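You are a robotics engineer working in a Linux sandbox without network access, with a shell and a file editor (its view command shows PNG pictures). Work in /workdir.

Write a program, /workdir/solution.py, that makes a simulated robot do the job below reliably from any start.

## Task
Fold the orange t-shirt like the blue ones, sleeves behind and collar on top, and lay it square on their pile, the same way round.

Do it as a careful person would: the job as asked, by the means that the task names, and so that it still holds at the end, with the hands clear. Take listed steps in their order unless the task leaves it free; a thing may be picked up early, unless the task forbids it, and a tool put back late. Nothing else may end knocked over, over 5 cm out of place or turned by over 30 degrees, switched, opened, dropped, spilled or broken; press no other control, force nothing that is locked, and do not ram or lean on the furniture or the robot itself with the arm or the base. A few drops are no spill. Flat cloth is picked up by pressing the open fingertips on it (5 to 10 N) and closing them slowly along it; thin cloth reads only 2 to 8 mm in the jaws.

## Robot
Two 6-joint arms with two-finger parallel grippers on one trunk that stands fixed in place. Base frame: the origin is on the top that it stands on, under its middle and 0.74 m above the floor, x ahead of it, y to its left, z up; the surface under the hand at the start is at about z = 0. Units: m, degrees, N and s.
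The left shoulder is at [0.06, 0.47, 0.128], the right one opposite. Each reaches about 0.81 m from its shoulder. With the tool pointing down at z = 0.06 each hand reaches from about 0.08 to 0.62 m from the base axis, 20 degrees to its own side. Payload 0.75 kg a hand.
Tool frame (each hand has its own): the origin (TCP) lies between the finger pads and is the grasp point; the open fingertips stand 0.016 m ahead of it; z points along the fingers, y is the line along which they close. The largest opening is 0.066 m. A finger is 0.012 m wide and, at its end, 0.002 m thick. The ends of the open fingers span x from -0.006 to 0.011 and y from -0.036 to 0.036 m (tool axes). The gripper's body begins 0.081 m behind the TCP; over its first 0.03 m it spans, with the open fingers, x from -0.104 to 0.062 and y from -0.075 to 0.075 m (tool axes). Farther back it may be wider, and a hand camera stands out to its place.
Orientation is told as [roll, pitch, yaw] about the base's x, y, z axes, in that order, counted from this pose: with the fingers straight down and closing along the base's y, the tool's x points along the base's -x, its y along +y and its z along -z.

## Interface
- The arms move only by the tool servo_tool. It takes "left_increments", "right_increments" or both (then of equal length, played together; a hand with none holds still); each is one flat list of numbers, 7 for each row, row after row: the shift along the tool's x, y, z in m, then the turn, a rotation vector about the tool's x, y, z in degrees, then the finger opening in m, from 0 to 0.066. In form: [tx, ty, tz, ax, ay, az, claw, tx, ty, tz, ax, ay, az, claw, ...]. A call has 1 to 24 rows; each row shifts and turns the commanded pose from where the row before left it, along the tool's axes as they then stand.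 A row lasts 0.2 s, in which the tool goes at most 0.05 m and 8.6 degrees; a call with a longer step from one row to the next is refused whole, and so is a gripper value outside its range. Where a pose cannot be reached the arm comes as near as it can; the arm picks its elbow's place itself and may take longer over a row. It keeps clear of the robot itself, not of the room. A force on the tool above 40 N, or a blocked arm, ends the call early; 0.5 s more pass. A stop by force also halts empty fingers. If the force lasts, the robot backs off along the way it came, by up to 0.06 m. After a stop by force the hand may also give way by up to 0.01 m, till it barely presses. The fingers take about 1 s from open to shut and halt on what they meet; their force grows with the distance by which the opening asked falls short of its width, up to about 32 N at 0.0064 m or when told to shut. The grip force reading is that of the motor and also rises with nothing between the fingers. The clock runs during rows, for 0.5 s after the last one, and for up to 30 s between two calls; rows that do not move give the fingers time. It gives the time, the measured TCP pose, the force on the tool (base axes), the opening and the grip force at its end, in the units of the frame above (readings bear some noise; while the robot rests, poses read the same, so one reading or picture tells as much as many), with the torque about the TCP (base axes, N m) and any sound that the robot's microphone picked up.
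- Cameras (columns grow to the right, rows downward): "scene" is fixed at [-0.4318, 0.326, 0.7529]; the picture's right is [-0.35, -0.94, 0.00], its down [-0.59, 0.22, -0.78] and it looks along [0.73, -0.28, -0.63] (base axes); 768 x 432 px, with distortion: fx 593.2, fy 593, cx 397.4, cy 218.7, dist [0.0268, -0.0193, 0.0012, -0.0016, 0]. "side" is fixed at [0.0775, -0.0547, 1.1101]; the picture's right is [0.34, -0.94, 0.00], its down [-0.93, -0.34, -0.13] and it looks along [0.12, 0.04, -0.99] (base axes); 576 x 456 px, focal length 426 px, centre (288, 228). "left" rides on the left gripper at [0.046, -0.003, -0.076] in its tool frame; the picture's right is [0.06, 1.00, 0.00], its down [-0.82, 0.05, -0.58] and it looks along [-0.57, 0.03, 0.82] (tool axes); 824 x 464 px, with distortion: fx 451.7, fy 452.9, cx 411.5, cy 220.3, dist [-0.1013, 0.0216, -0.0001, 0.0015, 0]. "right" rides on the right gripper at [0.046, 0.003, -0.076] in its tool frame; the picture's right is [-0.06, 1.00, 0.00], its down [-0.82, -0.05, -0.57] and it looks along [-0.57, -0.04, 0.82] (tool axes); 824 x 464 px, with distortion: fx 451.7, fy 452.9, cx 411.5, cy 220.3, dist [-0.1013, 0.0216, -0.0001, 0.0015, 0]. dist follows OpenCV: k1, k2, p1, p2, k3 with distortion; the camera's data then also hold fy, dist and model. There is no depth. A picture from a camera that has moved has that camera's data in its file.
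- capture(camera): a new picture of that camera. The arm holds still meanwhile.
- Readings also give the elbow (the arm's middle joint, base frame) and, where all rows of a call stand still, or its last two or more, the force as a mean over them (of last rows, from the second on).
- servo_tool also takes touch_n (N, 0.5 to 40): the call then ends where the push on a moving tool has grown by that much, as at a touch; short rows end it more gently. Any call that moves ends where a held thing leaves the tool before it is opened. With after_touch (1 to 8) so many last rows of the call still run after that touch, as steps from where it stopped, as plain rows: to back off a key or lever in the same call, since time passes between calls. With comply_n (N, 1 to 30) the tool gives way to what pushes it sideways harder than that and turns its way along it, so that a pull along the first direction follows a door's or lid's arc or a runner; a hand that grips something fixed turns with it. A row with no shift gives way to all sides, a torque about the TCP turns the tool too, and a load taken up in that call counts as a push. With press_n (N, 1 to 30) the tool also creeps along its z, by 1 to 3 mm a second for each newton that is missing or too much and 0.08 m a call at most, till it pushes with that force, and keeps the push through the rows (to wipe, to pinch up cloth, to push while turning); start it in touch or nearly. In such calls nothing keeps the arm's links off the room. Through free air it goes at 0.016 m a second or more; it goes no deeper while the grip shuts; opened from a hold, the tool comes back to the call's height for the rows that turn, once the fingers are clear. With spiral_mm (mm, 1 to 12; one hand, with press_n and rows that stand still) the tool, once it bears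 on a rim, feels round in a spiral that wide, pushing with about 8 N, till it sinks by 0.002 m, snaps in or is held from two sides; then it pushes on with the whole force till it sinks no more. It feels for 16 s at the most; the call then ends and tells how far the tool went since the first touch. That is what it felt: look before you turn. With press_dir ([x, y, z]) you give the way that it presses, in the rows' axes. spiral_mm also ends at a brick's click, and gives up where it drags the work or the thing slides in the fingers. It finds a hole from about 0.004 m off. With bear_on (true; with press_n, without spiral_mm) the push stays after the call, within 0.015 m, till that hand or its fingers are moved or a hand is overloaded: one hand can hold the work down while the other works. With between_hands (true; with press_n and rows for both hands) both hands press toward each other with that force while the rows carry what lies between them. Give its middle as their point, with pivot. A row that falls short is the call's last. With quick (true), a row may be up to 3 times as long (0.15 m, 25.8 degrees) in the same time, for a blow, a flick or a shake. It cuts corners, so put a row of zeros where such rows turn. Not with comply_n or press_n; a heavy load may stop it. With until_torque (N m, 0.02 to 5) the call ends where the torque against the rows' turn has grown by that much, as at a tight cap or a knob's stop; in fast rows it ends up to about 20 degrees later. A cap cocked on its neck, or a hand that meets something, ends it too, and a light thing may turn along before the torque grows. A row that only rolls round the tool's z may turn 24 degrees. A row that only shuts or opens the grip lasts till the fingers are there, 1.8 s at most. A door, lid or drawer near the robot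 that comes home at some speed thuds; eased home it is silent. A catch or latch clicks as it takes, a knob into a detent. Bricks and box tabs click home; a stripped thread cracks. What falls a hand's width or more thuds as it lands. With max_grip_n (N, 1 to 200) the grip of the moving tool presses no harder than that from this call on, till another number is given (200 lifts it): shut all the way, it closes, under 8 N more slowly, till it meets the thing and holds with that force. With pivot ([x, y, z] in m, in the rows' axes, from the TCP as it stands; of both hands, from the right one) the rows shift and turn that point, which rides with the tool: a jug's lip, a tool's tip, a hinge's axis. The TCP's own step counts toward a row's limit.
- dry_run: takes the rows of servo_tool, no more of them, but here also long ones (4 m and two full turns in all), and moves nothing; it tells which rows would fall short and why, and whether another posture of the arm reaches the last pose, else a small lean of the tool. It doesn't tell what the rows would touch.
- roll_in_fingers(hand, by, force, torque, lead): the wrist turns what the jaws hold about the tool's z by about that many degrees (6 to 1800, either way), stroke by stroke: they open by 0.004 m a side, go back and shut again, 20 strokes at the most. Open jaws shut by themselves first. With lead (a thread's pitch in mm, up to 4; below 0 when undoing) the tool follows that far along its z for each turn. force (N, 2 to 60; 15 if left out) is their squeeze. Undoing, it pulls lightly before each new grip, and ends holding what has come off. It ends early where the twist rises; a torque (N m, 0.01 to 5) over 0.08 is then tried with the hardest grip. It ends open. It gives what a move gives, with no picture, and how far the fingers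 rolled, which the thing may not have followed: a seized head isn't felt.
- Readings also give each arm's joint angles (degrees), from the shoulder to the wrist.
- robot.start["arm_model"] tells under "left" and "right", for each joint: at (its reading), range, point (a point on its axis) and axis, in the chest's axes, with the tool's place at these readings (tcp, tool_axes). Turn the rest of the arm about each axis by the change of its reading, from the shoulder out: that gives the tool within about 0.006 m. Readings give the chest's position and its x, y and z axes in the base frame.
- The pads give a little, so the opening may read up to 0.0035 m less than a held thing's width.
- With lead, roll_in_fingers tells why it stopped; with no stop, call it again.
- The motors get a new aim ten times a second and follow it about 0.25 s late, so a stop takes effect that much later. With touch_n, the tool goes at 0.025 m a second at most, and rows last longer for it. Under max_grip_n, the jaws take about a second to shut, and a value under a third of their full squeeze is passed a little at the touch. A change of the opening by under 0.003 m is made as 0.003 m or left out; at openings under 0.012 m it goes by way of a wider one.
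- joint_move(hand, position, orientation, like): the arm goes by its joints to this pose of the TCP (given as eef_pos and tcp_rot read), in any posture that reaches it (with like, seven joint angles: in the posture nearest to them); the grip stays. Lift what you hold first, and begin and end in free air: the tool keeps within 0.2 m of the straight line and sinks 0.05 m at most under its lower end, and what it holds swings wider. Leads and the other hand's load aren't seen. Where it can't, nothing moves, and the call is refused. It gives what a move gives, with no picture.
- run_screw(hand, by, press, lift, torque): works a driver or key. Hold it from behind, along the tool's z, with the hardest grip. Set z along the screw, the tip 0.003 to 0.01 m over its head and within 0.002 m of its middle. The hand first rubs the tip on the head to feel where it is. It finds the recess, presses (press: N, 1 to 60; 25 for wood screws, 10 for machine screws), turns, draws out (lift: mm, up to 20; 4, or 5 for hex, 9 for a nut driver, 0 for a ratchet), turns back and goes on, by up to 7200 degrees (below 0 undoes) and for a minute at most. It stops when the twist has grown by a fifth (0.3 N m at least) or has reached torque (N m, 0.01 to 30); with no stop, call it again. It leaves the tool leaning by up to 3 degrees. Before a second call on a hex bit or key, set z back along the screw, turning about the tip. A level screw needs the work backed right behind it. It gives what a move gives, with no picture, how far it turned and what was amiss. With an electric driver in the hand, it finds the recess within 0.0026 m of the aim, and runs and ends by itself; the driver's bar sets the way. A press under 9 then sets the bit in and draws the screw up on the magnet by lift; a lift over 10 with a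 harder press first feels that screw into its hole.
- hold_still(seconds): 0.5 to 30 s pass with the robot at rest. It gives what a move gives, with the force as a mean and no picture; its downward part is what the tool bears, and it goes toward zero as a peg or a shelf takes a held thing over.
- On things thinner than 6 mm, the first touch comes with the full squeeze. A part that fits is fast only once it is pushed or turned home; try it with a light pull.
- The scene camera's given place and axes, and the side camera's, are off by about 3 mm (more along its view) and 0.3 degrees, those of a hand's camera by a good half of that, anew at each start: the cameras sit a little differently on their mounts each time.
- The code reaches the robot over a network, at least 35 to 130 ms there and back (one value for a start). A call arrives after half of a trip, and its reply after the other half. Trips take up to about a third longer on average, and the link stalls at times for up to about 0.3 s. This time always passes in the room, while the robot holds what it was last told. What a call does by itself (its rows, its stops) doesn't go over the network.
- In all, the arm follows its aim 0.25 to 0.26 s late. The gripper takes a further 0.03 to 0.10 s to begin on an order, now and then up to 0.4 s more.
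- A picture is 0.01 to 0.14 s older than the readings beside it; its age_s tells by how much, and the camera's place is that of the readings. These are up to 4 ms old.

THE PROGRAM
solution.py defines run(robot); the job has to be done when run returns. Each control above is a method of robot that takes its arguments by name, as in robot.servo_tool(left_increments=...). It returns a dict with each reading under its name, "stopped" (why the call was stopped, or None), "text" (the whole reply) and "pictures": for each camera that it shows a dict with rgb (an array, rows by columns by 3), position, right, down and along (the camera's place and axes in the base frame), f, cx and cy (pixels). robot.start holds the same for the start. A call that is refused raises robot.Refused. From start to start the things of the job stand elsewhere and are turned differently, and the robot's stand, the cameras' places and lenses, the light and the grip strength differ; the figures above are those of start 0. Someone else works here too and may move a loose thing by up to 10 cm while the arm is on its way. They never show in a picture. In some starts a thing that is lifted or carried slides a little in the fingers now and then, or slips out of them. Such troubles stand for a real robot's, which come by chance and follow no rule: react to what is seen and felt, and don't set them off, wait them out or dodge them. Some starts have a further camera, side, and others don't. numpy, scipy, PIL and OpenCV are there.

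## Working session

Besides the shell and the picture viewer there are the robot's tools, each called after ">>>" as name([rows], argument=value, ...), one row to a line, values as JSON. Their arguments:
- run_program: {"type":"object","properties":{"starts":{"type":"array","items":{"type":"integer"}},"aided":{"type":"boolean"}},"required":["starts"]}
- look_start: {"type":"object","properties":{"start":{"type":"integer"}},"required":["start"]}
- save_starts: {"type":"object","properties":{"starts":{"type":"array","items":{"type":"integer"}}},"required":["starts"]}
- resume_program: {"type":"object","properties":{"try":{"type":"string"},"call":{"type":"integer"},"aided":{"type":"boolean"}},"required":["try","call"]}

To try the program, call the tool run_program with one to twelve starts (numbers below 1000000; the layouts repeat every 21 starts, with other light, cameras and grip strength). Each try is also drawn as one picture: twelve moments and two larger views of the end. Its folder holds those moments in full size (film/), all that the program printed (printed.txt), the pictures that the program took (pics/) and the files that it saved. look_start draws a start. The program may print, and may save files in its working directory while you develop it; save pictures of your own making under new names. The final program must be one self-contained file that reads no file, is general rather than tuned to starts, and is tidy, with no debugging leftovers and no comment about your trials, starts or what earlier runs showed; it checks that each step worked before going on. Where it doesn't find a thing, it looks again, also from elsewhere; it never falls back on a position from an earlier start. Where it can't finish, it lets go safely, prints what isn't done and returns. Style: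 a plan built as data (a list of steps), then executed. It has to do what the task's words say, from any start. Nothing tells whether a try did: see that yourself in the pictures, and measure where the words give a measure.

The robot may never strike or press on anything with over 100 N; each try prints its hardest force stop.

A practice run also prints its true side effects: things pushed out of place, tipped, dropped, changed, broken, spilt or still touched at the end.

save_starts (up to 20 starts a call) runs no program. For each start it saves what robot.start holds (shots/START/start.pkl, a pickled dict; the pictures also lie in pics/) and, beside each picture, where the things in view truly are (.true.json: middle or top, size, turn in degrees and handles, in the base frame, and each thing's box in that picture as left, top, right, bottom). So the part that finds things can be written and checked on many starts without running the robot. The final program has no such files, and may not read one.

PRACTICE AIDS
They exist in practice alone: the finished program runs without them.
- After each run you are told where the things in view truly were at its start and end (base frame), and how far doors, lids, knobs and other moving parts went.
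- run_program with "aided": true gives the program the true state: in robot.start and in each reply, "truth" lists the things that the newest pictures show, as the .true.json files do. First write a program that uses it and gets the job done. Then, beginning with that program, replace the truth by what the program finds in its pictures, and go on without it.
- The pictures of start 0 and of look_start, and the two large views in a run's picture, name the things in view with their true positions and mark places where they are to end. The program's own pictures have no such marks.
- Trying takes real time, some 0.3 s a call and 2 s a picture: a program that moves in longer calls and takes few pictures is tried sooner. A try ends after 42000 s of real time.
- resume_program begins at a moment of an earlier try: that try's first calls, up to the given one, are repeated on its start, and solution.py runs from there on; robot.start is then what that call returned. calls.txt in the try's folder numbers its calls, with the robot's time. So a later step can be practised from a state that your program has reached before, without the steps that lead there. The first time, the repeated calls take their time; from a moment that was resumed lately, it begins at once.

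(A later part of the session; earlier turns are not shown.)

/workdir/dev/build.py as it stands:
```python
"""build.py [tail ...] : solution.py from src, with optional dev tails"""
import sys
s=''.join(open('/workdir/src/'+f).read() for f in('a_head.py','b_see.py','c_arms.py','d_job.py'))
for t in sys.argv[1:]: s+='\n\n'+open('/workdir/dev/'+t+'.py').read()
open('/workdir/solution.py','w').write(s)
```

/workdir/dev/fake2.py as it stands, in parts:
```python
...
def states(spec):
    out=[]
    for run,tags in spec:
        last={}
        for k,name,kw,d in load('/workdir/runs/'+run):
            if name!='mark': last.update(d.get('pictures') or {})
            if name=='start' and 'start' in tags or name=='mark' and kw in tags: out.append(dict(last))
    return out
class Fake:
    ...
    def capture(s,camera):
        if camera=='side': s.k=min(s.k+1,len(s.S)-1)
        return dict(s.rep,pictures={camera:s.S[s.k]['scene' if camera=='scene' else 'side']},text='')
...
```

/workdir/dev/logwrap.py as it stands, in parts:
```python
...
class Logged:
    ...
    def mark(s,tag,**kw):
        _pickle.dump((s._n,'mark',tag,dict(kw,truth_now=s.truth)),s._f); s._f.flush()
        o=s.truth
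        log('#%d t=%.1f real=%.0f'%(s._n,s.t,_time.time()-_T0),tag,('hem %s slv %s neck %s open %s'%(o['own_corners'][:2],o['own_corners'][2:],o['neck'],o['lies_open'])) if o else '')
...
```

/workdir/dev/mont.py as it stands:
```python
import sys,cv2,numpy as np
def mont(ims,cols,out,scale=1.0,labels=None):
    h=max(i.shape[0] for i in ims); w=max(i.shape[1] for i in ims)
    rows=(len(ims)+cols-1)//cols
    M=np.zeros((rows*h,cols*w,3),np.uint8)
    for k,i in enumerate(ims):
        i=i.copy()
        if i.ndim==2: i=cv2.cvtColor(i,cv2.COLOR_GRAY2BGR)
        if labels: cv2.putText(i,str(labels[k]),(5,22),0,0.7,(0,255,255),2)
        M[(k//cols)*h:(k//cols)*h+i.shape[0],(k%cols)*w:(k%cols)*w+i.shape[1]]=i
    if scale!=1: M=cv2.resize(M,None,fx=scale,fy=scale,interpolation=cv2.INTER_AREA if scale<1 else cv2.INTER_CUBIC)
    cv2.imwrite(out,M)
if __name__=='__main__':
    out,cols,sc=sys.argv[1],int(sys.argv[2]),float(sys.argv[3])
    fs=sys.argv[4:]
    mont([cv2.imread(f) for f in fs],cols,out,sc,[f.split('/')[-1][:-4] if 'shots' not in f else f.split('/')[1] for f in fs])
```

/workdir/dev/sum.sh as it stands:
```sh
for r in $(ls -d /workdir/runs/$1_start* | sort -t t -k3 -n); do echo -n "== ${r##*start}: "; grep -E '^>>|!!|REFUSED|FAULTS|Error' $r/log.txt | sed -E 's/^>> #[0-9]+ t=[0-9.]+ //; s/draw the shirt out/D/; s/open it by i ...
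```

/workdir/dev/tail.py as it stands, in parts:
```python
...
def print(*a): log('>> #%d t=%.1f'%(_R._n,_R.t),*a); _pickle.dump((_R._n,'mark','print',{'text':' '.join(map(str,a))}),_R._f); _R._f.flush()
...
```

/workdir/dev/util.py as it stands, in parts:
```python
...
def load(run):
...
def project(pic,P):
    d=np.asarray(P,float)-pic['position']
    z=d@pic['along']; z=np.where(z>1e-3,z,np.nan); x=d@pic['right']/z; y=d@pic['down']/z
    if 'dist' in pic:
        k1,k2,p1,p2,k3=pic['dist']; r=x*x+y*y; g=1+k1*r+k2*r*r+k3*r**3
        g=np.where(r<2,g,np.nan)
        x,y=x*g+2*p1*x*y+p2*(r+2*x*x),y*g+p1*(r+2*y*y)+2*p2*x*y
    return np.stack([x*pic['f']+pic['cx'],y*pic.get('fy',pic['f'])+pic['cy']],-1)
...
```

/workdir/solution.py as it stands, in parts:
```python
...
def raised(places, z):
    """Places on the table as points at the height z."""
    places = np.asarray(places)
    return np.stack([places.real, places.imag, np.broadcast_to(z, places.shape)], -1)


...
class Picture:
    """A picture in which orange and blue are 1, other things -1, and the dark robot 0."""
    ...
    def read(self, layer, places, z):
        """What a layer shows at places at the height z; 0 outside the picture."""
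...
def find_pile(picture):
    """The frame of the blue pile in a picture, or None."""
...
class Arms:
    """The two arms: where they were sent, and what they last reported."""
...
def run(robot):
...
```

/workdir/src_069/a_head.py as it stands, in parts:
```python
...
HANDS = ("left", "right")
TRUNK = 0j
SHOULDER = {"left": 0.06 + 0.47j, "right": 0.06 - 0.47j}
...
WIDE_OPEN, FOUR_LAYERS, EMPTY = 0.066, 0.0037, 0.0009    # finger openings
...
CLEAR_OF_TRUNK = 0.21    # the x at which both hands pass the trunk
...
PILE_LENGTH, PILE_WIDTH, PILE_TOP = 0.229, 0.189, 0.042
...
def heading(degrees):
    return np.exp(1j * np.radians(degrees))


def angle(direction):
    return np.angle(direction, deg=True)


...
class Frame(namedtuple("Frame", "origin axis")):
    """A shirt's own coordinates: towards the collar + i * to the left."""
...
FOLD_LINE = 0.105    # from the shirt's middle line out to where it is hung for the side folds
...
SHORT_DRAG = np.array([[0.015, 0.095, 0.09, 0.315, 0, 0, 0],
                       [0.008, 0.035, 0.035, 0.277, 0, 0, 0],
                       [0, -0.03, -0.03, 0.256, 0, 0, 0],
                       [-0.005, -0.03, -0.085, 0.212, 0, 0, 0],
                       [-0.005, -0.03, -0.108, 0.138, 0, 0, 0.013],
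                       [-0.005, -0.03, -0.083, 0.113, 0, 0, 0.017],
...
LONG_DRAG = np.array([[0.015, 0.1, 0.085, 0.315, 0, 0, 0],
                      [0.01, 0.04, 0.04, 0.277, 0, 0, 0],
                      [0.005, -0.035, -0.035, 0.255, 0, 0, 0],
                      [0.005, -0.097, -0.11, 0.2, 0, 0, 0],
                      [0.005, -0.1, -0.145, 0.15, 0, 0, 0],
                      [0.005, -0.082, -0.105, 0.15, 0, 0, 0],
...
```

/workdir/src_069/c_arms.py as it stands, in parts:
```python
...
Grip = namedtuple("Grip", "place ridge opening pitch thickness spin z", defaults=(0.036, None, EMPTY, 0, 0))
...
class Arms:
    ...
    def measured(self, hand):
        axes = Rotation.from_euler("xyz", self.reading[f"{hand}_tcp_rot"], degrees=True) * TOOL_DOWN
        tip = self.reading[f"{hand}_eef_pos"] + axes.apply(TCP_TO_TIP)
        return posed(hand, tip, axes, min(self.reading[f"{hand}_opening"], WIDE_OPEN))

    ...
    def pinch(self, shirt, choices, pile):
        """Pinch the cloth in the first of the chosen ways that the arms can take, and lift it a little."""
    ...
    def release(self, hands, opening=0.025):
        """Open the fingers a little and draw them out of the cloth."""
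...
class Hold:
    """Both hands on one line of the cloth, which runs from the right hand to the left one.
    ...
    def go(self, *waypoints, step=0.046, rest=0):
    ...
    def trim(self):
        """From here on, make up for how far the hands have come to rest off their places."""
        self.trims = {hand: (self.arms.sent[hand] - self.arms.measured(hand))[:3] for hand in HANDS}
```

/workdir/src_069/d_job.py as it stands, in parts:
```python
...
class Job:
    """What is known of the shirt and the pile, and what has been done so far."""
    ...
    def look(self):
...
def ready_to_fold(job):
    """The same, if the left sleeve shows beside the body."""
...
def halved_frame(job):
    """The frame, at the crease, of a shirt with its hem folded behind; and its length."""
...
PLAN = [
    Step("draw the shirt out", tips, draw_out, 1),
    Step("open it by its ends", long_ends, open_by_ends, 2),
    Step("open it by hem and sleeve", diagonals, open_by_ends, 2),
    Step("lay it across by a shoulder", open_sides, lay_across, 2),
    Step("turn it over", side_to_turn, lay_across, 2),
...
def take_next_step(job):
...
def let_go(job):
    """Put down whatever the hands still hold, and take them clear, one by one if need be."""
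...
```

View /workdir/view/b.png

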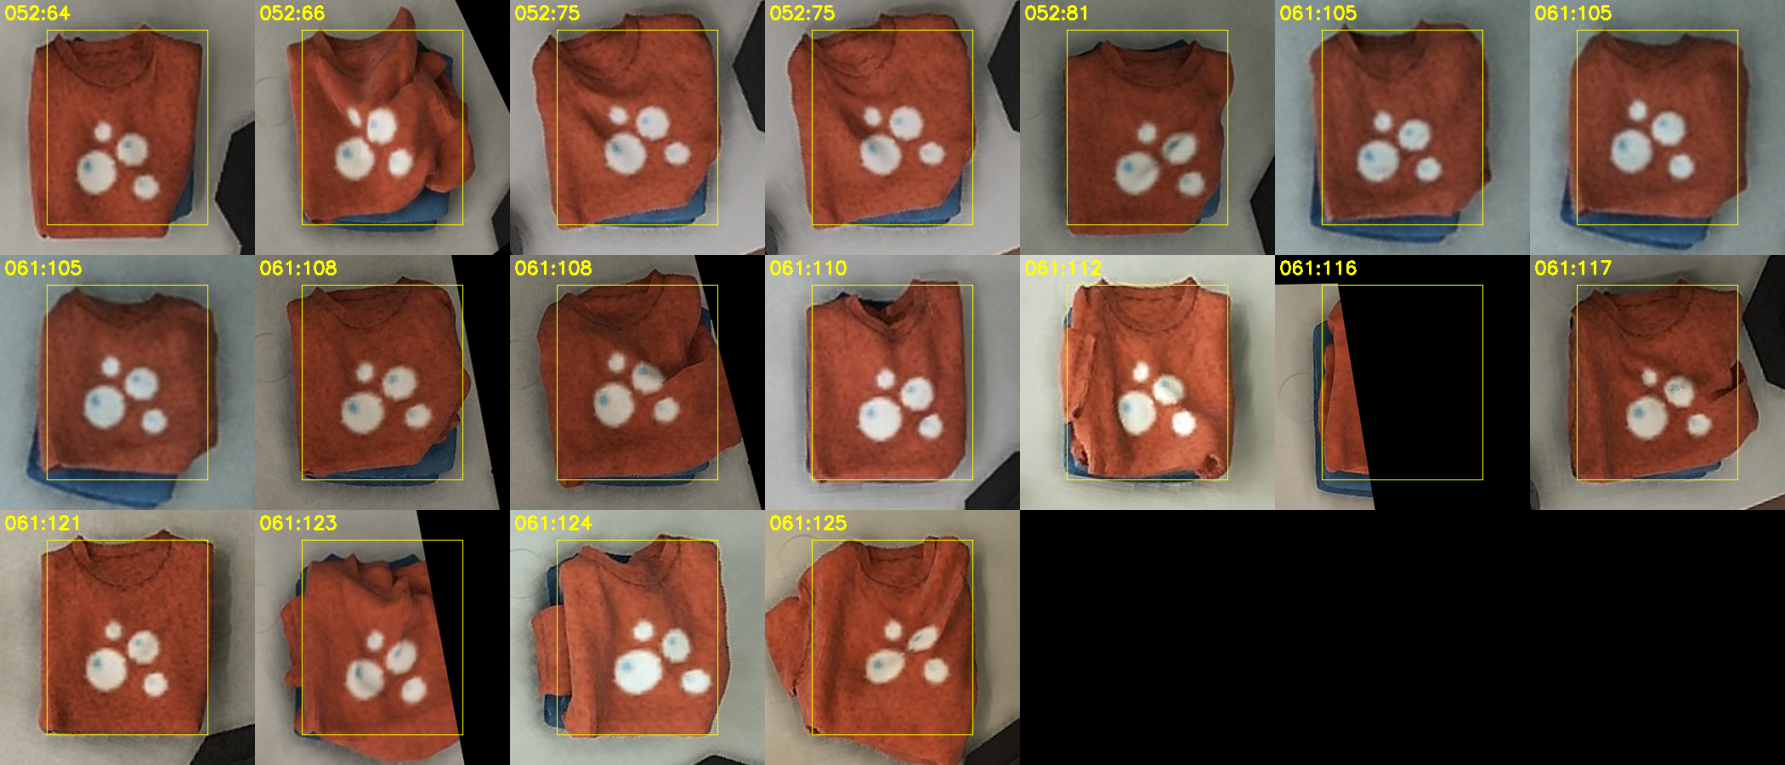

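```bash
cd /workdir && ls shots | tr '\n' ' '; cat dev/piles.py; python3 - <<'E'
import sys,pickle,json,glob
sys.path.insert(0,'/workdir'); sys.path.insert(0,'/workdir/dev')
import solution as S, numpy as np
from util import project
for s in sorted(map(int,[p.split('/')[-1] for p in glob.glob('shots/*')]),key=lambda s:(s%21,s)):
    st=pickle.load(open(f'shots/{s}/start.pkl','rb')); pic=st['pictures']['side']
    pile=S.find_pile(S.Picture(pic)) or S.find_pile(S.Picture(st['pictures']['scene']))
    uv=project(pic,S.raised(pile(S.PILE_OUTLINE),.055)); h,w=pic['rgb'].shape[:2]
    print(s,s%21,'margin px',int(min(uv[:,0].min(),w-uv[:,0].max(),uv[:,1].min(),h-uv[:,1].max())),np.round(pic['position'],2))
E
```

```text
0 1 10 1003 101 11 12 12345 123456 13 14 15 16 17 18 19 2 20 21 22 23 250007 2504 257 3 333333 388 4 42 480011 5 50001 500500 6 654321 7 700019 7777 8 812345 9 900001 950950 99990 999999 import json,glob,numpy as np
np.set_printoptions(precision=3,suppress=True,linewidth=200)
rows=[]
for d in sorted(glob.glob('shots/*'),key=lambda s:(int(s.split('/')[1])%21,int(s.split('/')[1]))):
    T={}
    for f in glob.glob(d+'/pics/*.true.json'):
        for o in json.load(open(f))['things']:
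            k=o['name']+('T' if 'blue' in o['name'] and o['centre'][2]>.02 else ''); T[k]=o
    p=T['folded blue t-shirtT']; c=np.array(p['centre'][:2]); a=np.radians(p['yaw']+90); u=np.array([np.cos(a),np.sin(a)]); v=np.array([-u[1],u[0]])
    FL=c+.105*u+.07*v; NL=c-.115*u+.07*v; NR=c-.115*u-.07*v
    b=T.get('shallow washing basket',{}).get('centre',[0,0,0])
    n=int(d.split('/')[1])
    print('%7d %2d'%(n,n%21),c,round(np.degrees(a)),p['size'],'FL',FL,'r=%.2f'%np.hypot(*(FL-[.06,.47])),'NL',NL,'r=%.2f'%np.hypot(*(NL-[.06,.47])),'rNR=%.2f'%np.hypot(*(NR-[.06,-.47])),'heap',T['orange t-shirt']['centre'][:2],'basket',b[:2])
0 0 margin px 150 [ 0.08 -0.05  1.11]
21 0 margin px 137 [-0.13  0.    1.1 ]
42 0 margin px 141 [0.02 0.01 1.12]
50001 0 margin px 149 [ 0.   -0.08  1.46]
333333 0 margin px 136 [-0.21  0.01  1.45]
999999 0 margin px 121 [-0.02 -0.16  1.47]
1 1 margin px 93 [ 0.05 -0.06  1.13]
22 1 margin px 67 [-0.29 -0.18  1.41]
2 2 margin px 148 [-0.04 -0.04  1.09]
23 2 margin px 121 [-0.05  0.14  1.13]
250007 2 margin px 148 [ 0.03 -0.07  1.14]
812345 2 margin px 133 [ 0.02 -0.04  1.1 ]
3 3 margin px 98 [0.01 0.27 0.87]
654321 3 margin px -218 [ 0.1  -0.17  0.86]
4 4 margin px 13 [-0.12 -0.23  1.03]
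900001 4 margin px 106 [-0.04  0.06  1.45]
5 5 margin px 100 [ 0.07 -0.14  1.11]
257 5 margin px 156 [-0.    0.    1.49]
2504 5 margin px 171 [-0.04  0.24  1.47]
700019 5 margin px 113 [-0.13 -0.16  1.06]
6 6 margin px 111 [-0.04 -0.09  1.13]
7 7 margin px 161 [-0.19  0.01  1.44]
7777 7 margin px 145 [ 0.04 -0.12  1.09]
500500 7 margin px 4 [-0.05 -0.35  1.38]
950950 7 margin px 122 [-0.19 -0.23  1.41]
8 8 margin px 92 [-0.14 -0.17  1.02]
9 9 margin px 105 [-0.26 -0.12  1.43]
99990 9 margin px 44 [-0.01 -0.24  1.07]
10 10 margin px 168 [-0.06 -0.09  1.08]
388 10 margin px 109 [ 0.12 -0.23  1.11]
11 11 margin px 9 [0.08 0.06 0.91]
12 12 margin px 97 [-0.15 -0.04  1.47]
13 13 margin px 139 [-0.18 -0.11  1.42]
14 14 margin px 114 [-0.25 -0.1   1.43]
480011 14 margin px 137 [-0.06 -0.09  1.08]
15 15 margin px 62 [-0.17 -0.23  1.06]
16 16 margin px 91 [-0.   -0.22  1.08]
1003 16 margin px 100 [-0.13 -0.09  1.47]
17 17 margin px 121 [-0.07 -0.07  1.07]
101 17 margin px 122 [-0.2  -0.14  1.4 ]
18 18 margin px -100 [0.13 0.19 0.92]
12345 18 margin px 37 [0.06 0.14 0.9 ]
123456 18 margin px 67 [-0.11 -0.07  1.24]
19 19 margin px -35 [-0.    0.07  0.89]
20 20 margin px 45 [-0.07  0.28  0.9 ]
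```

```bash
cd /workdir && cat > dev/vz.py <<'E'
def zigzag2(target, length, var):
    def furthest(along):
        across = np.arange(-0.2, 0.1, 0.002)
        return across[np.argmax(abs(target(along + length / 2 + 1j * across) - SHOULDER["left"]) < 0.8)]
    share = np.interp(furthest(0), [LONG_DRAG[:, 1].min(), SHORT_DRAG[:, 1].min()], [1, 0])
    way = []; T=SHORT_DRAG + share * (LONG_DRAG - SHORT_DRAG)
    for col,a,b,d in var.get('add',[]): T[a:b,col]+=d
    for along, left, right, z, left_roll, right_roll, rise in T:
        left = max(left, furthest(along))
        right = left + var.get('lead',1)*(right-left)
        tip = target(along + length / 2 + 1j * left)
        direction = angle(target.axis) + np.degrees(np.arcsin(min((left - right) / length, 0.65)))
        half = length / 2 * heading(direction)
        left_roll *= np.clip((0.74 - abs(tip - SHOULDER["left"])) / 0.14, 0, 1)
        right_roll += 25 * np.clip((0.145 - abs(tip - 2 * half - TRUNK)) / 0.03, 0, 1)
        way.append((tip - half, direction, PILE_TOP + z, left_roll, right_roll, rise))
    return way,share
VARS=[('base',{}),('fast',dict(step=.046)),('z-',dict(add=[(3,0,6,-.018)])),('z+',dict(add=[(3,0,6,.018)])),
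      ('nolead',dict(lead=.3)),('lead+',dict(add=[(2,3,6,-.025)])),('a-',dict(add=[(0,0,7,-.02)])),('a+',dict(add=[(0,0,7,.015)])),
      ('ret+',dict(add=[(3,5,8,.03)])),('ret-',dict(add=[(3,5,8,-.025)])),('rise-',dict(add=[(6,1,5,-.03)])),('rise+',dict(add=[(6,1,6,.025)])),
      ('steps',dict(steps=1))]
def lay_again(job,found):
    frame, length = found
    crease_end, collar_end = 0.02, 0.155
    hold = Hold(job.arms, job.pinch([{
        "left": Grip(frame(collar_end + 1j * FOLD_LINE), frame.axis, 0.05, -19, FOUR_LAYERS),
        "right": Grip(frame(crease_end + 1j * FOLD_LINE), frame.axis, 0.052, 27, FOUR_LAYERS)}]),
        floor=PILE_TOP + 0.02)
    hold.length += 0.018
    target=Frame(job.pile((crease_end + collar_end - length) / 2), job.pile.axis)
    job.left_at={"package": job.pile.origin}
    for k,(name,var) in enumerate(VARS):
        way,share=zigzag2(target,hold.length,var)
        over, direction, z = way[0][:3]
        if k: hold.go((last,direction,.16),(over,direction,z+.04),rest=1)
        else:
            hold.go((hold.middle - 0.06j * frame.axis, hold.direction, 0.2),(max(over.real, CLEAR_OF_TRUNK) + 1j * over.imag, direction, z), rest=1)
            hold.trim()
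        if var.get('steps'):
            for w in way: hold.go(w,step=.025); _R.capture(camera='side'); _R.mark('stepped',pile=tuple(job.pile))
        else:
            hold.go(*way, step=var.get('step',.025)); _R.capture(camera='side')
        last=way[-1][0]
        _R.mark('laid',pile=tuple(job.pile),name=name,share=share,hands=[job.arms.measured(h) for h in HANDS])
    job.arms.release(HANDS)
    return job.left_at
PLAN[-2]=PLAN[-2]._replace(act=lay_again)
def _run(robot):
    job=Job(robot)
    for k in range(15):
        try:
            job.look()
            if job.package or k>=13 and not halved_frame(job) or k>=12 and not(halved_frame(job) or ready_to_fold(job)): break
            take_next_step(job)
        except (Trouble,robot.Refused) as t: print('  %s'%t); let_go(job)
E
python3 dev/build.py tail vz && python3 dev/fake2.py | grep -E '>>|Error|Trace' | head -20; cat dev/fake2.py | head -60
```

```text
>> #5 t=1.3 draw the shirt out
>> #19 t=20.5 open it by its ends
>> #37 t=37.5 lay it across by a shoulder
>> #55 t=55.9 turn it over
>> #76 t=80.9 open it by hem and sleeve
>> #94 t=98.3 draw the shirt out
>> #108 t=116.7 draw the shirt out
>> #129 t=139.6 draw the shirt out
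>> #150 t=162.5 draw the shirt out
>> #171 t=185.4 draw the shirt out
>> #192 t=208.3 draw the shirt out
>> #213 t=231.2 open it by its ends
>> #213 t=231.2   the place to pinch is out of reach
>> #213 t=231.2 draw the shirt out
"""dry check of solution.py: a kinematic stand-in that shows a series of still states"""
import sys,os,time; sys.path.insert(0,'/workdir/dev')
from util import *
from scipy.spatial.transform import Rotation as Rot
R0=np.diag([-1.,1,-1])
def states(spec):
    out=[]
    for run,tags in spec:
        last={}
        for k,name,kw,d in load('/workdir/runs/'+run):
            if name!='mark': last.update(d.get('pictures') or {})
            if name=='start' and 'start' in tags or name=='mark' and kw in tags: out.append(dict(last))
    return out
class Fake:
    class Refused(Exception): pass
    def __init__(s,S):
        s.S=S; s.k=-1; s.rep=dict(pickle.load(open('/workdir/shots/7/start.pkl','rb'))); s.start=dict(s.rep); s.rep['pictures']={}
        s.P={h:(np.array(s.rep[h+'_eef_pos']),Rot.from_euler('xyz',s.rep[h+'_tcp_rot'],degrees=True).as_matrix()@R0) for h in('left','right')}
    def capture(s,camera):
        if camera=='side': s.k=min(s.k+1,len(s.S)-1)
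        return dict(s.rep,pictures={camera:s.S[s.k]['scene' if camera=='scene' else 'side']},text='')
    def dry_run(s,**kw): return {'text':'every row is in reach','stopped':None}
    def joint_move(s,hand,position,orientation,like):
        print('   resync',np.array(position)-s.P[hand][0]); s.P[hand]=np.array(position),Rot.from_euler('xyz',orientation,degrees=True).as_matrix()@R0; return dict(s.rep,text='',stopped=None)
    def servo_tool(s,**kw):
        r=dict(s.rep,text='',stopped=None,pictures={})
        for h in s.P:
            if h+'_increments' not in kw: continue
            p,R=s.P[h]; rows=np.reshape(kw[h+'_increments'],(-1,7)); k=3 if kw.get('quick') else 1
            assert np.isfinite(rows).all() and np.linalg.norm(rows[:,:3],axis=1).max()<=.05*k and np.linalg.norm(rows[:,3:6],axis=1).max()<=8.6*k and len(rows)<=24,rows
            for w in rows: p=p+R@w[:3]; R=R@Rot.from_rotvec(w[3:6],degrees=True).as_matrix()
            s.P[h]=p,R; q=p-[0,0,.02*np.hypot(p[0]-.06,abs(p[1]-(.47 if h=='left' else -.47)))]
            r[h+'_eef_pos']=list(q); r[h+'_tcp_rot']=list(Rot.from_matrix(R@R0).as_euler('xyz',degrees=True)); r[h+'_opening']=max(.003,w[6]); r[h+'_wrist_force']=[0,0,12. if q[2]<.015 else 0]; r[h+'_gripper_force']=30
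        r['time']=s.rep['time']+.5+.2*len(rows); s.rep=r; return r
if __name__=='__main__':
    S=states([('007_start7',('start','lay1','two0')),('007_start1',('two1',)),('007_start7',('two2',)),('029_start7',('half',)),('035_start7',('done',))])
    D="/tmp/999_start0"; os.makedirs(D,exist_ok=True); f=Fake(S); os.chdir(D); sys.path.insert(0,'/workdir'); import solution; t=time.process_time(); solution.run(f); print('cpu',time.process_time()-t); print(open('log.txt').read())
```

```bash
cd /workdir && cat > /tmp/f4.py <<'E'
import sys,os; sys.path.insert(0,'/workdir/dev'); sys.path.insert(0,'/workdir')
from fake2 import *
St=states([('029_start7',('half',))]); D="/tmp/999_start0"; os.makedirs(D,exist_ok=True); f=Fake(St); os.chdir(D)
import solution as S
def r(robot):
    job=S.Job(robot); job.look(); S.Arms.aim=lambda *a:None
    job.pile=S.Frame(.233-.251j,S.heading(-14))
    S.lay_again(job,(S.FOLD_PLACE,.229))
S._run=r; S.run(f); t=open('log.txt').read(); print(t[-1500:]); print(f.rep['time'])
E
python3 /tmp/f4.py
```

```text
   resync [0. 0. 0.]
   resync [ 0.  0. -0.]
t [ 0.268 -0.297  0.181] [ 95. -19.  90.] err [-0. -0.  0.] F [0, 0, 0] op 0.003 30
    hold #101 t=124.4 right [ 0.12  -0.339  0.193] [ 18. -20. -47.] err [0. 0. 0.] F [0, 0, 0] op 0.003 30
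#102 t=124.4 real=1 hang 
#103 t=124.4 real=1 stepped 
  !! #104 servo_tool: 
    hold #104 t=125.3 left [ 0.269 -0.297  0.159] [ 93. -19.  91.] err [-0. -0.  0.] F [0, 0, 0] op 0.003 30
    hold #104 t=125.3 right [ 0.116 -0.31   0.174] [ 12. -24. -63.] err [0. 0. 0.] F [0, 0, 0] op 0.003 30
#105 t=125.3 real=1 hang 
#106 t=125.3 real=1 stepped 
  !! #107 servo_tool: 
    hold #107 t=126.8 left [ 0.278 -0.265  0.137] [ 67. -17.  81.] err [-0. -0.  0.] F [0, 0, 0] op 0.003 30
    hold #107 t=126.8 right [ 0.126 -0.247  0.152] [  5. -27. -79.] err [0. 0. 0.] F [0, 0, 0] op 0.003 30
#108 t=126.8 real=1 hang 
#109 t=126.8 real=1 stepped 
  !! #110 servo_tool: 
    hold #110 t=128.3 left [ 0.293 -0.219  0.094] [ 48. -18.  69.] err [-0. -0.  0.] F [0, 0, 0] op 0.003 30
    hold #110 t=128.3 right [ 0.144 -0.185  0.101] [ -3. -27. -86.] err [ 0. -0. -0.] F [0, 0, 0] op 0.003 30
#111 t=128.3 real=1 hang 
#112 t=128.3 real=1 stepped 
  !! #113 servo_tool: 
    hold #113 t=129.6 left [ 0.304 -0.192  0.064] [ 41. -22.  63.] err [-0. -0.  0.] F [0, 0, 0] op 0.003 30
    hold #113 t=129.6 right [ 0.158 -0.147  0.064] [-10. -27. -90.] err [ 0. -0. -0.] F [0, 0, 0] op 0.003 30
#114 t=129.6 real=1 hang 
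#115 t=129.6 real=1 stepped 
#115 t=129.6 real=1 laid 
  !! #116 servo_tool: 
  !! #117 servo_tool: 

131.60000000000002
```

>>> run_program(starts=[0,11,3,123456,13,12,5,20,900001,9,10,8], aided=true)

```text
start 0: the program ran to its end; ended at 335 s after 255 calls; force stops 0; side effects: none; picture: runs/070_start0/film.png
truly, at the start (base frame, m): orange t-shirt middle [0.158, 0.187, 0.028], its own corners (two of the hem, then the upper outer ends) [[0.125, 0.147, 0.002], [0.131, 0.208, 0.002], [0.089, 0.219, 0.01], [0.189, 0.125, 0.001]], the middle of its top edge [0.211, 0.22, 0.016], 20% lying open; folded blue t-shirt middle [0.259, -0.218, 0.031], turned -107.0 degrees; folded blue t-shirt middle [0.258, -0.214, 0.01], turned -109.0 degrees; shallow washing basket middle [0.48, 0.65, 0.03], turned -90.0 degrees
truly, at the end (base frame, m): orange t-shirt middle [0.345, 0.154, 0.009], its own corners (two of the hem, then the upper outer ends) [[0.111, 0.279, 0.002], [0.19, 0.004, 0.01], [0.491, 0.066, 0.036], [0.418, 0.373, 0.001]], the middle of its top edge [0.476, 0.168, 0.002], 74% lying open; shallow washing basket middle [0.48, 0.65, 0.03], turned -90.0 degrees; folded blue t-shirt middle [0.259, -0.218, 0.031], turned -107.0 degrees; folded blue t-shirt middle [0.258, -0.214, 0.01], turned -109.0 degrees

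start 11: the program ran to its end; ended at 364 s after 266 calls; force stops 0; side effects: none; picture: runs/070_start11/film.png
truly, at the start (base frame, m): orange t-shirt middle [0.162, 0.073, 0.028], its own corners (two of the hem, then the upper outer ends) [[0.139, 0.027, 0.002], [0.13, 0.087, 0.002], [0.087, 0.087, 0.01], [0.207, 0.02, 0.001]], the middle of its top edge [0.205, 0.118, 0.015], 20% lying open; folded blue t-shirt middle [0.254, -0.226, 0.031], turned -115.0 degrees; folded blue t-shirt middle [0.252, -0.218, 0.01], turned -118.0 degrees
truly, at the end (base frame, m): orange t-shirt middle [0.385, 0.184, 0.008], its own corners (two of the hem, then the upper outer ends) [[0.189, 0.309, 0.002], [0.171, 0.09, 0.006], [0.417, 0.042, 0.019], [0.455, 0.342, 0.001]], the middle of its top edge [0.52, 0.162, 0.002], 72% lying open; shallow washing basket middle [0.48, 0.55, 0.03], turned -90.0 degrees; folded blue t-shirt middle [0.254, -0.226, 0.031], turned -115.0 degrees; folded blue t-shirt middle [0.252, -0.218, 0.01], turned -118.0 degrees

start 3: the program ran to its end; ended at 512 s after 353 calls; force stops 0; side effects: none; picture: runs/070_start3/film.png
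truly, at the start (base frame, m): orange t-shirt middle [0.219, 0.025, 0.028], its own corners (two of the hem, then the upper outer ends) [[0.181, -0.01, 0.002], [0.194, 0.05, 0.002], [0.154, 0.066, 0.01], [0.242, -0.04, 0.001]], the middle of its top edge [0.275, 0.052, 0.016], 20% lying open; folded blue t-shirt middle [0.233, -0.251, 0.031], turned -104.0 degrees; folded blue t-shirt middle [0.231, -0.249, 0.01], turned -107.0 degrees; shallow washing basket middle [0.48, 0.55, 0.03], turned -90.0 degrees
truly, at the end (base frame, m): orange t-shirt middle [0.19, -0.241, 0.05], its own corners (two of the hem, then the upper outer ends) [[0.145, -0.295, 0.055], [0.076, -0.202, 0.002], [0.283, -0.211, 0.043], [0.267, -0.254, 0.053]], the middle of its top edge [0.318, -0.267, 0.05], 34% lying open; shallow washing basket middle [0.48, 0.55, 0.03], turned -90.0 degrees; folded blue t-shirt middle [0.231, -0.249, 0.01], turned -107.0 degrees

start 123456: the program ran to its end; ended at 351 s after 262 calls; force stops 0; side effects: none; picture: runs/070_start123456/film.png
truly, at the start (base frame, m): orange t-shirt middle [0.245, 0.071, 0.028], its own corners (two of the hem, then the upper outer ends) [[0.212, 0.032, 0.002], [0.218, 0.093, 0.002], [0.176, 0.104, 0.01], [0.276, 0.01, 0.001]], the middle of its top edge [0.298, 0.105, 0.016], 20% lying open; folded blue t-shirt middle [0.22, -0.255, 0.031], turned -105.0 degrees; folded blue t-shirt middle [0.219, -0.252, 0.01], turned -108.0 degrees; shallow washing basket middle [0.48, 0.55, 0.03], turned -90.0 degrees
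truly, at the end (base frame, m): orange t-shirt middle [0.18, -0.252, 0.052], its own corners (two of the hem, then the upper outer ends) [[0.14, -0.282, 0.065], [0.048, -0.203, 0.006], [0.246, -0.206, 0.043], [0.267, -0.272, 0.055]], the middle of its top edge [0.308, -0.306, 0.05], 34% lying open; shallow washing basket middle [0.48, 0.55, 0.03], turned -90.0 degrees; folded blue t-shirt middle [0.219, -0.252, 0.01], turned -108.0 degrees

start 13: the program ran to its end; ended at 325 s after 230 calls; force stops 0; side effects: none; picture: runs/070_start13/film.png
truly, at the start (base frame, m): orange t-shirt middle [0.134, 0.122, 0.028], its own corners (two of the hem, then the upper outer ends) [[0.088, 0.099, 0.002], [0.118, 0.153, 0.002], [0.083, 0.179, 0.01], [0.137, 0.053, 0.001]], the middle of its top edge [0.196, 0.132, 0.015], 20% lying open; folded blue t-shirt middle [0.179, -0.214, 0.031], turned -117.0 degrees; folded blue t-shirt middle [0.177, -0.205, 0.01], turned -120.0 degrees; shallow washing basket middle [0.43, 0.65, 0.03], turned -90.0 degrees
truly, at the end (base frame, m): orange t-shirt middle [0.381, 0.048, 0.018], its own corners (two of the hem, then the upper outer ends) [[0.201, 0.204, 0.013], [0.356, 0.041, 0.001], [0.472, -0.031, 0.002], [0.272, 0.049, 0.004]], the middle of its top edge [0.426, -0.037, 0.019], 31% lying open; shallow washing basket middle [0.43, 0.65, 0.03], turned -90.0 degrees; folded blue t-shirt middle [0.179, -0.214, 0.031], turned -117.0 degrees

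start 12: the program ran to its end; ended at 330 s after 247 calls; force stops 0; side effects: none; picture: runs/070_start12/film.png
truly, at the start (base frame, m): orange t-shirt middle [0.187, 0.094, 0.028], its own corners (two of the hem, then the upper outer ends) [[0.145, 0.065, 0.002], [0.167, 0.123, 0.002], [0.129, 0.144, 0.01], [0.2, 0.027, 0.001]], the middle of its top edge [0.247, 0.113, 0.015], 20% lying open; shallow washing basket middle [0.43, 0.6, 0.03], turned -90.0 degrees; folded blue t-shirt middle [0.071, -0.226, 0.031], turned -111.0 degrees
truly, at the end (base frame, m): orange t-shirt middle [0.42, 0.014, 0.016], its own corners (two of the hem, then the upper outer ends) [[0.432, 0.103, 0.002], [0.575, 0.026, 0.01], [0.506, -0.033, 0.033], [0.222, 0.152, 0.007]], the middle of its top edge [0.427, 0.019, 0.01], 32% lying open; shallow washing basket middle [0.43, 0.6, 0.03], turned -90.0 degrees

start 5: the program ran to its end; ended at 331 s after 220 calls; force stops 0; side effects: none; picture: runs/070_start5/film.png
truly, at the start (base frame, m): orange t-shirt middle [0.237, 0.173, 0.028], its own corners (two of the hem, then the upper outer ends) [[0.193, 0.146, 0.002], [0.218, 0.202, 0.002], [0.182, 0.226, 0.01], [0.246, 0.104, 0.001]], the middle of its top edge [0.298, 0.187, 0.016], 20% lying open; folded blue t-shirt middle [0.24, -0.265, 0.031], turned -90.0 degrees; folded blue t-shirt middle [0.239, -0.263, 0.01], turned -92.0 degrees; shallow washing basket middle [0.48, 0.65, 0.03], turned -90.0 degrees
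truly, at the end (base frame, m): orange t-shirt middle [0.412, 0.058, 0.018], its own corners (two of the hem, then the upper outer ends) [[0.293, 0.245, 0.02], [0.298, 0.145, 0.002], [0.333, 0.007, 0.001], [0.389, 0.054, 0.024]], the middle of its top edge [0.497, -0.043, 0.025], 36% lying open; shallow washing basket middle [0.48, 0.65, 0.03], turned -90.0 degrees; folded blue t-shirt middle [0.24, -0.265, 0.031], turned -90.0 degrees; folded blue t-shirt middle [0.239, -0.263, 0.01], turned -92.0 degrees

start 20: the program ran to its end; ended at 332 s after 234 calls; force stops 0; side effects: none; picture: runs/070_start20/film.png
truly, at the start (base frame, m): orange t-shirt middle [0.228, 0.053, 0.028], its own corners (two of the hem, then the upper outer ends) [[0.183, 0.027, 0.002], [0.21, 0.083, 0.002], [0.174, 0.107, 0.01], [0.236, -0.016, 0.001]], the middle of its top edge [0.289, 0.066, 0.015], 20% lying open; folded blue t-shirt middle [0.222, -0.246, 0.031], turned -81.0 degrees; folded blue t-shirt middle [0.222, -0.237, 0.01], turned -84.0 degrees; shallow washing basket middle [0.48, 0.55, 0.03], turned -90.0 degrees
truly, at the end (base frame, m): orange t-shirt middle [0.399, 0.044, 0.02], its own corners (two of the hem, then the upper outer ends) [[0.354, 0.078, 0.039], [0.266, 0.183, 0.004], [0.27, 0.072, 0.007], [0.522, -0.095, 0.015]], the middle of its top edge [0.42, 0.078, 0.006], 29% lying open; shallow washing basket middle [0.48, 0.55, 0.03], turned -90.0 degrees; folded blue t-shirt middle [0.222, -0.246, 0.031], turned -81.0 degrees; folded blue t-shirt middle [0.222, -0.237, 0.01], turned -84.0 degrees

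start 900001: the program ran to its end; ended at 346 s after 260 calls; force stops 0; side effects: none; picture: runs/070_start900001/film.png
truly, at the start (base frame, m): orange t-shirt middle [0.069, 0.162, 0.028], its own corners (two of the hem, then the upper outer ends) [[0.037, 0.122, 0.002], [0.041, 0.184, 0.002], [-0.001, 0.193, 0.01], [0.102, 0.102, 0.001]], the middle of its top edge [0.121, 0.197, 0.015], 20% lying open; shallow washing basket middle [0.43, 0.65, 0.03], turned -90.0 degrees; folded blue t-shirt middle [0.099, -0.216, 0.031], turned -107.0 degrees; folded blue t-shirt middle [0.097, -0.212, 0.01], turned -109.0 degrees
truly, at the end (base frame, m): orange t-shirt middle [0.061, -0.212, 0.052], its own corners (two of the hem, then the upper outer ends) [[0.035, -0.274, 0.063], [-0.048, -0.174, 0.003], [0.137, -0.172, 0.045], [0.126, -0.237, 0.055]], the middle of its top edge [0.197, -0.275, 0.043], 35% lying open; shallow washing basket middle [0.43, 0.65, 0.03], turned -90.0 degrees

start 9: the program ran to its end; ended at 367 s after 269 calls; force stops 0; side effects: none; picture: runs/070_start9/film.png
truly, at the start (base frame, m): orange t-shirt middle [0.23, 0.156, 0.028], its own corners (two of the hem, then the upper outer ends) [[0.181, 0.14, 0.002], [0.218, 0.189, 0.002], [0.187, 0.22, 0.01], [0.224, 0.088, 0.001]], the middle of its top edge [0.292, 0.158, 0.016], 20% lying open; folded blue t-shirt middle [0.192, -0.201, 0.031], turned -108.0 degrees; folded blue t-shirt middle [0.19, -0.196, 0.01], turned -111.0 degrees; shallow washing basket middle [0.48, 0.65, 0.03], turned -90.0 degrees
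truly, at the end (base frame, m): orange t-shirt middle [0.133, -0.203, 0.052], its own corners (two of the hem, then the upper outer ends) [[0.086, -0.248, 0.06], [0.026, -0.152, 0.004], [0.201, -0.168, 0.042], [0.21, -0.21, 0.047]], the middle of its top edge [0.25, -0.274, 0.045], 31% lying open; shallow washing basket middle [0.48, 0.65, 0.03], turned -90.0 degrees; folded blue t-shirt middle [0.192, -0.201, 0.031], turned -108.0 degrees

start 10: the program ran to its end; ended at 370 s after 268 calls; force stops 0; side effects: none; picture: runs/070_start10/film.png
truly, at the start (base frame, m): orange t-shirt middle [0.168, 0.085, 0.028], its own corners (two of the hem, then the upper outer ends) [[0.119, 0.069, 0.002], [0.156, 0.118, 0.002], [0.126, 0.149, 0.01], [0.161, 0.016, 0.001]], the middle of its top edge [0.23, 0.085, 0.016], 20% lying open; folded blue t-shirt middle [0.252, -0.206, 0.031], turned -89.0 degrees; folded blue t-shirt middle [0.251, -0.203, 0.01], turned -92.0 degrees; shallow washing basket middle [0.48, 0.6, 0.03], turned -90.0 degrees
truly, at the end (base frame, m): orange t-shirt middle [0.205, -0.222, 0.049], its own corners (two of the hem, then the upper outer ends) [[0.194, -0.285, 0.053], [0.108, -0.162, 0.006], [0.299, -0.171, 0.043], [0.243, -0.216, 0.051]], the middle of its top edge [0.353, -0.212, 0.043], 34% lying open; shallow washing basket middle [0.48, 0.6, 0.03], turned -90.0 degrees; folded blue t-shirt middle [0.252, -0.206, 0.031], turned -89.0 degrees; folded blue t-shirt middle [0.251, -0.203, 0.01], turned -92.0 degrees

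start 8: the program ran to its end; ended at 364 s after 257 calls; force stops 0; side effects: none; picture: runs/070_start8/film.png
truly, at the start (base frame, m): orange t-shirt middle [0.148, 0.184, 0.028], its own corners (two of the hem, then the upper outer ends) [[0.115, 0.145, 0.002], [0.121, 0.206, 0.002], [0.079, 0.217, 0.01], [0.178, 0.121, 0.001]], the middle of its top edge [0.201, 0.217, 0.016], 20% lying open; folded blue t-shirt middle [0.199, -0.216, 0.031], turned -62.0 degrees; folded blue t-shirt middle [0.196, -0.217, 0.01], turned -65.0 degrees
truly, at the end (base frame, m): orange t-shirt middle [0.36, 0.143, 0.014], its own corners (two of the hem, then the upper outer ends) [[0.383, 0.358, 0.007], [0.198, 0.221, 0.005], [0.428, 0.108, 0.023], [0.262, 0.137, 0.008]], the middle of its top edge [0.412, 0.006, 0.015], 40% lying open; shallow washing basket middle [0.48, 0.65, 0.03], turned -90.0 degrees; folded blue t-shirt middle [0.199, -0.216, 0.031], turned -62.0 degrees; folded blue t-shirt middle [0.196, -0.217, 0.01], turned -65.0 degrees
```

```bash
cd /workdir && bash dev/sum.sh 070; cat dev/story2.py
```

```text
== 0: D E C S F P H P P P P C t=335.1 real=3052
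== 3: D D E D D E D E S P H Z     FAULTS (-24+8j) pile's 1.70 size 3.21 out 4.68 square 0.44 middle 0.69 print 0.36 smooth 1.23 pile 0.00 t=512.0 real=4466
== 5: D E C S D E D E D D D D t=330.4 real=3026
== 8: D E D E D E S F P P P P   the place to pinch is out of reach C t=363.8 real=3216
== 9: D E C S F P H Z     FAULTS (-33+1j) pile's 1.61 size 2.04 out 4.09 square 0.89 middle 0.48 print 1.22 smooth 1.35 pile 0.00 t=367.3 real=3895
== 10: D E C S F P H Z     FAULTS (-24+5j) pile's 1.93 size 2.79 out 3.62 square 0.53 middle 0.79 print -0.32 smooth 1.10 pile 0.00 t=369.9 real=3981
== 11: D E D E D E S F P P P P t=363.8 real=2962
== 12: D E C S P P P P P D E D t=330.1 real=3100
== 13: D E D E D E C D E C S F   !! #218 servo_tool: stopped in row 7 (left hand): the held thing left the tool; the commanded pose is now th   stopped in row 7 (left hand): the held thing left the tool; the commanded pose is now the measured one t=325.1 real=2927
== 20: D E S D   the left hand holds no cloth D E D E D E D E   !! #222 servo_tool: stopped in row 9 (left hand): the held thing left the tool; the commanded pose is now th   stopped in row 9 (left hand): the held thing left the tool; the commanded pose is now the measured one t=331.6 real=3025
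== 123456: D E C S F P H Z     FAULTS (-20+1j) pile's 1.80 size 3.46 out 4.56 square 0.36 middle 0.77 print 1.00 smooth 1.55 pile 0.00 t=350.9 real=3716
== 900001: D E C S F P H Z     FAULTS (-18+8j) pile's 1.61 size 3.29 out 4.21 square 0.44 middle 0.14 print -0.43 smooth 1.28 pile 0.00 t=345.8 real=3607
"""story2.py out.png size run-number start... : one row of looks a start"""
from story import *
S=int(sys.argv[2]); rows=[story('/workdir/runs/%s_start%s'%(sys.argv[3],s),S) for s in sys.argv[4:]]
rows=[r[1:] for r in rows]; n=min(int(__import__("os").environ.get("N",8)),max(map(len,rows)))
mont(sum([r+[r[0]*0]*(-len(r)%n) for r in rows],[]),n,sys.argv[1])
```

```bash
cd /workdir/dev && N=7 python3 story2.py ../view/a.png 260 070 0 8 11 12
```

```text
(no output)
```

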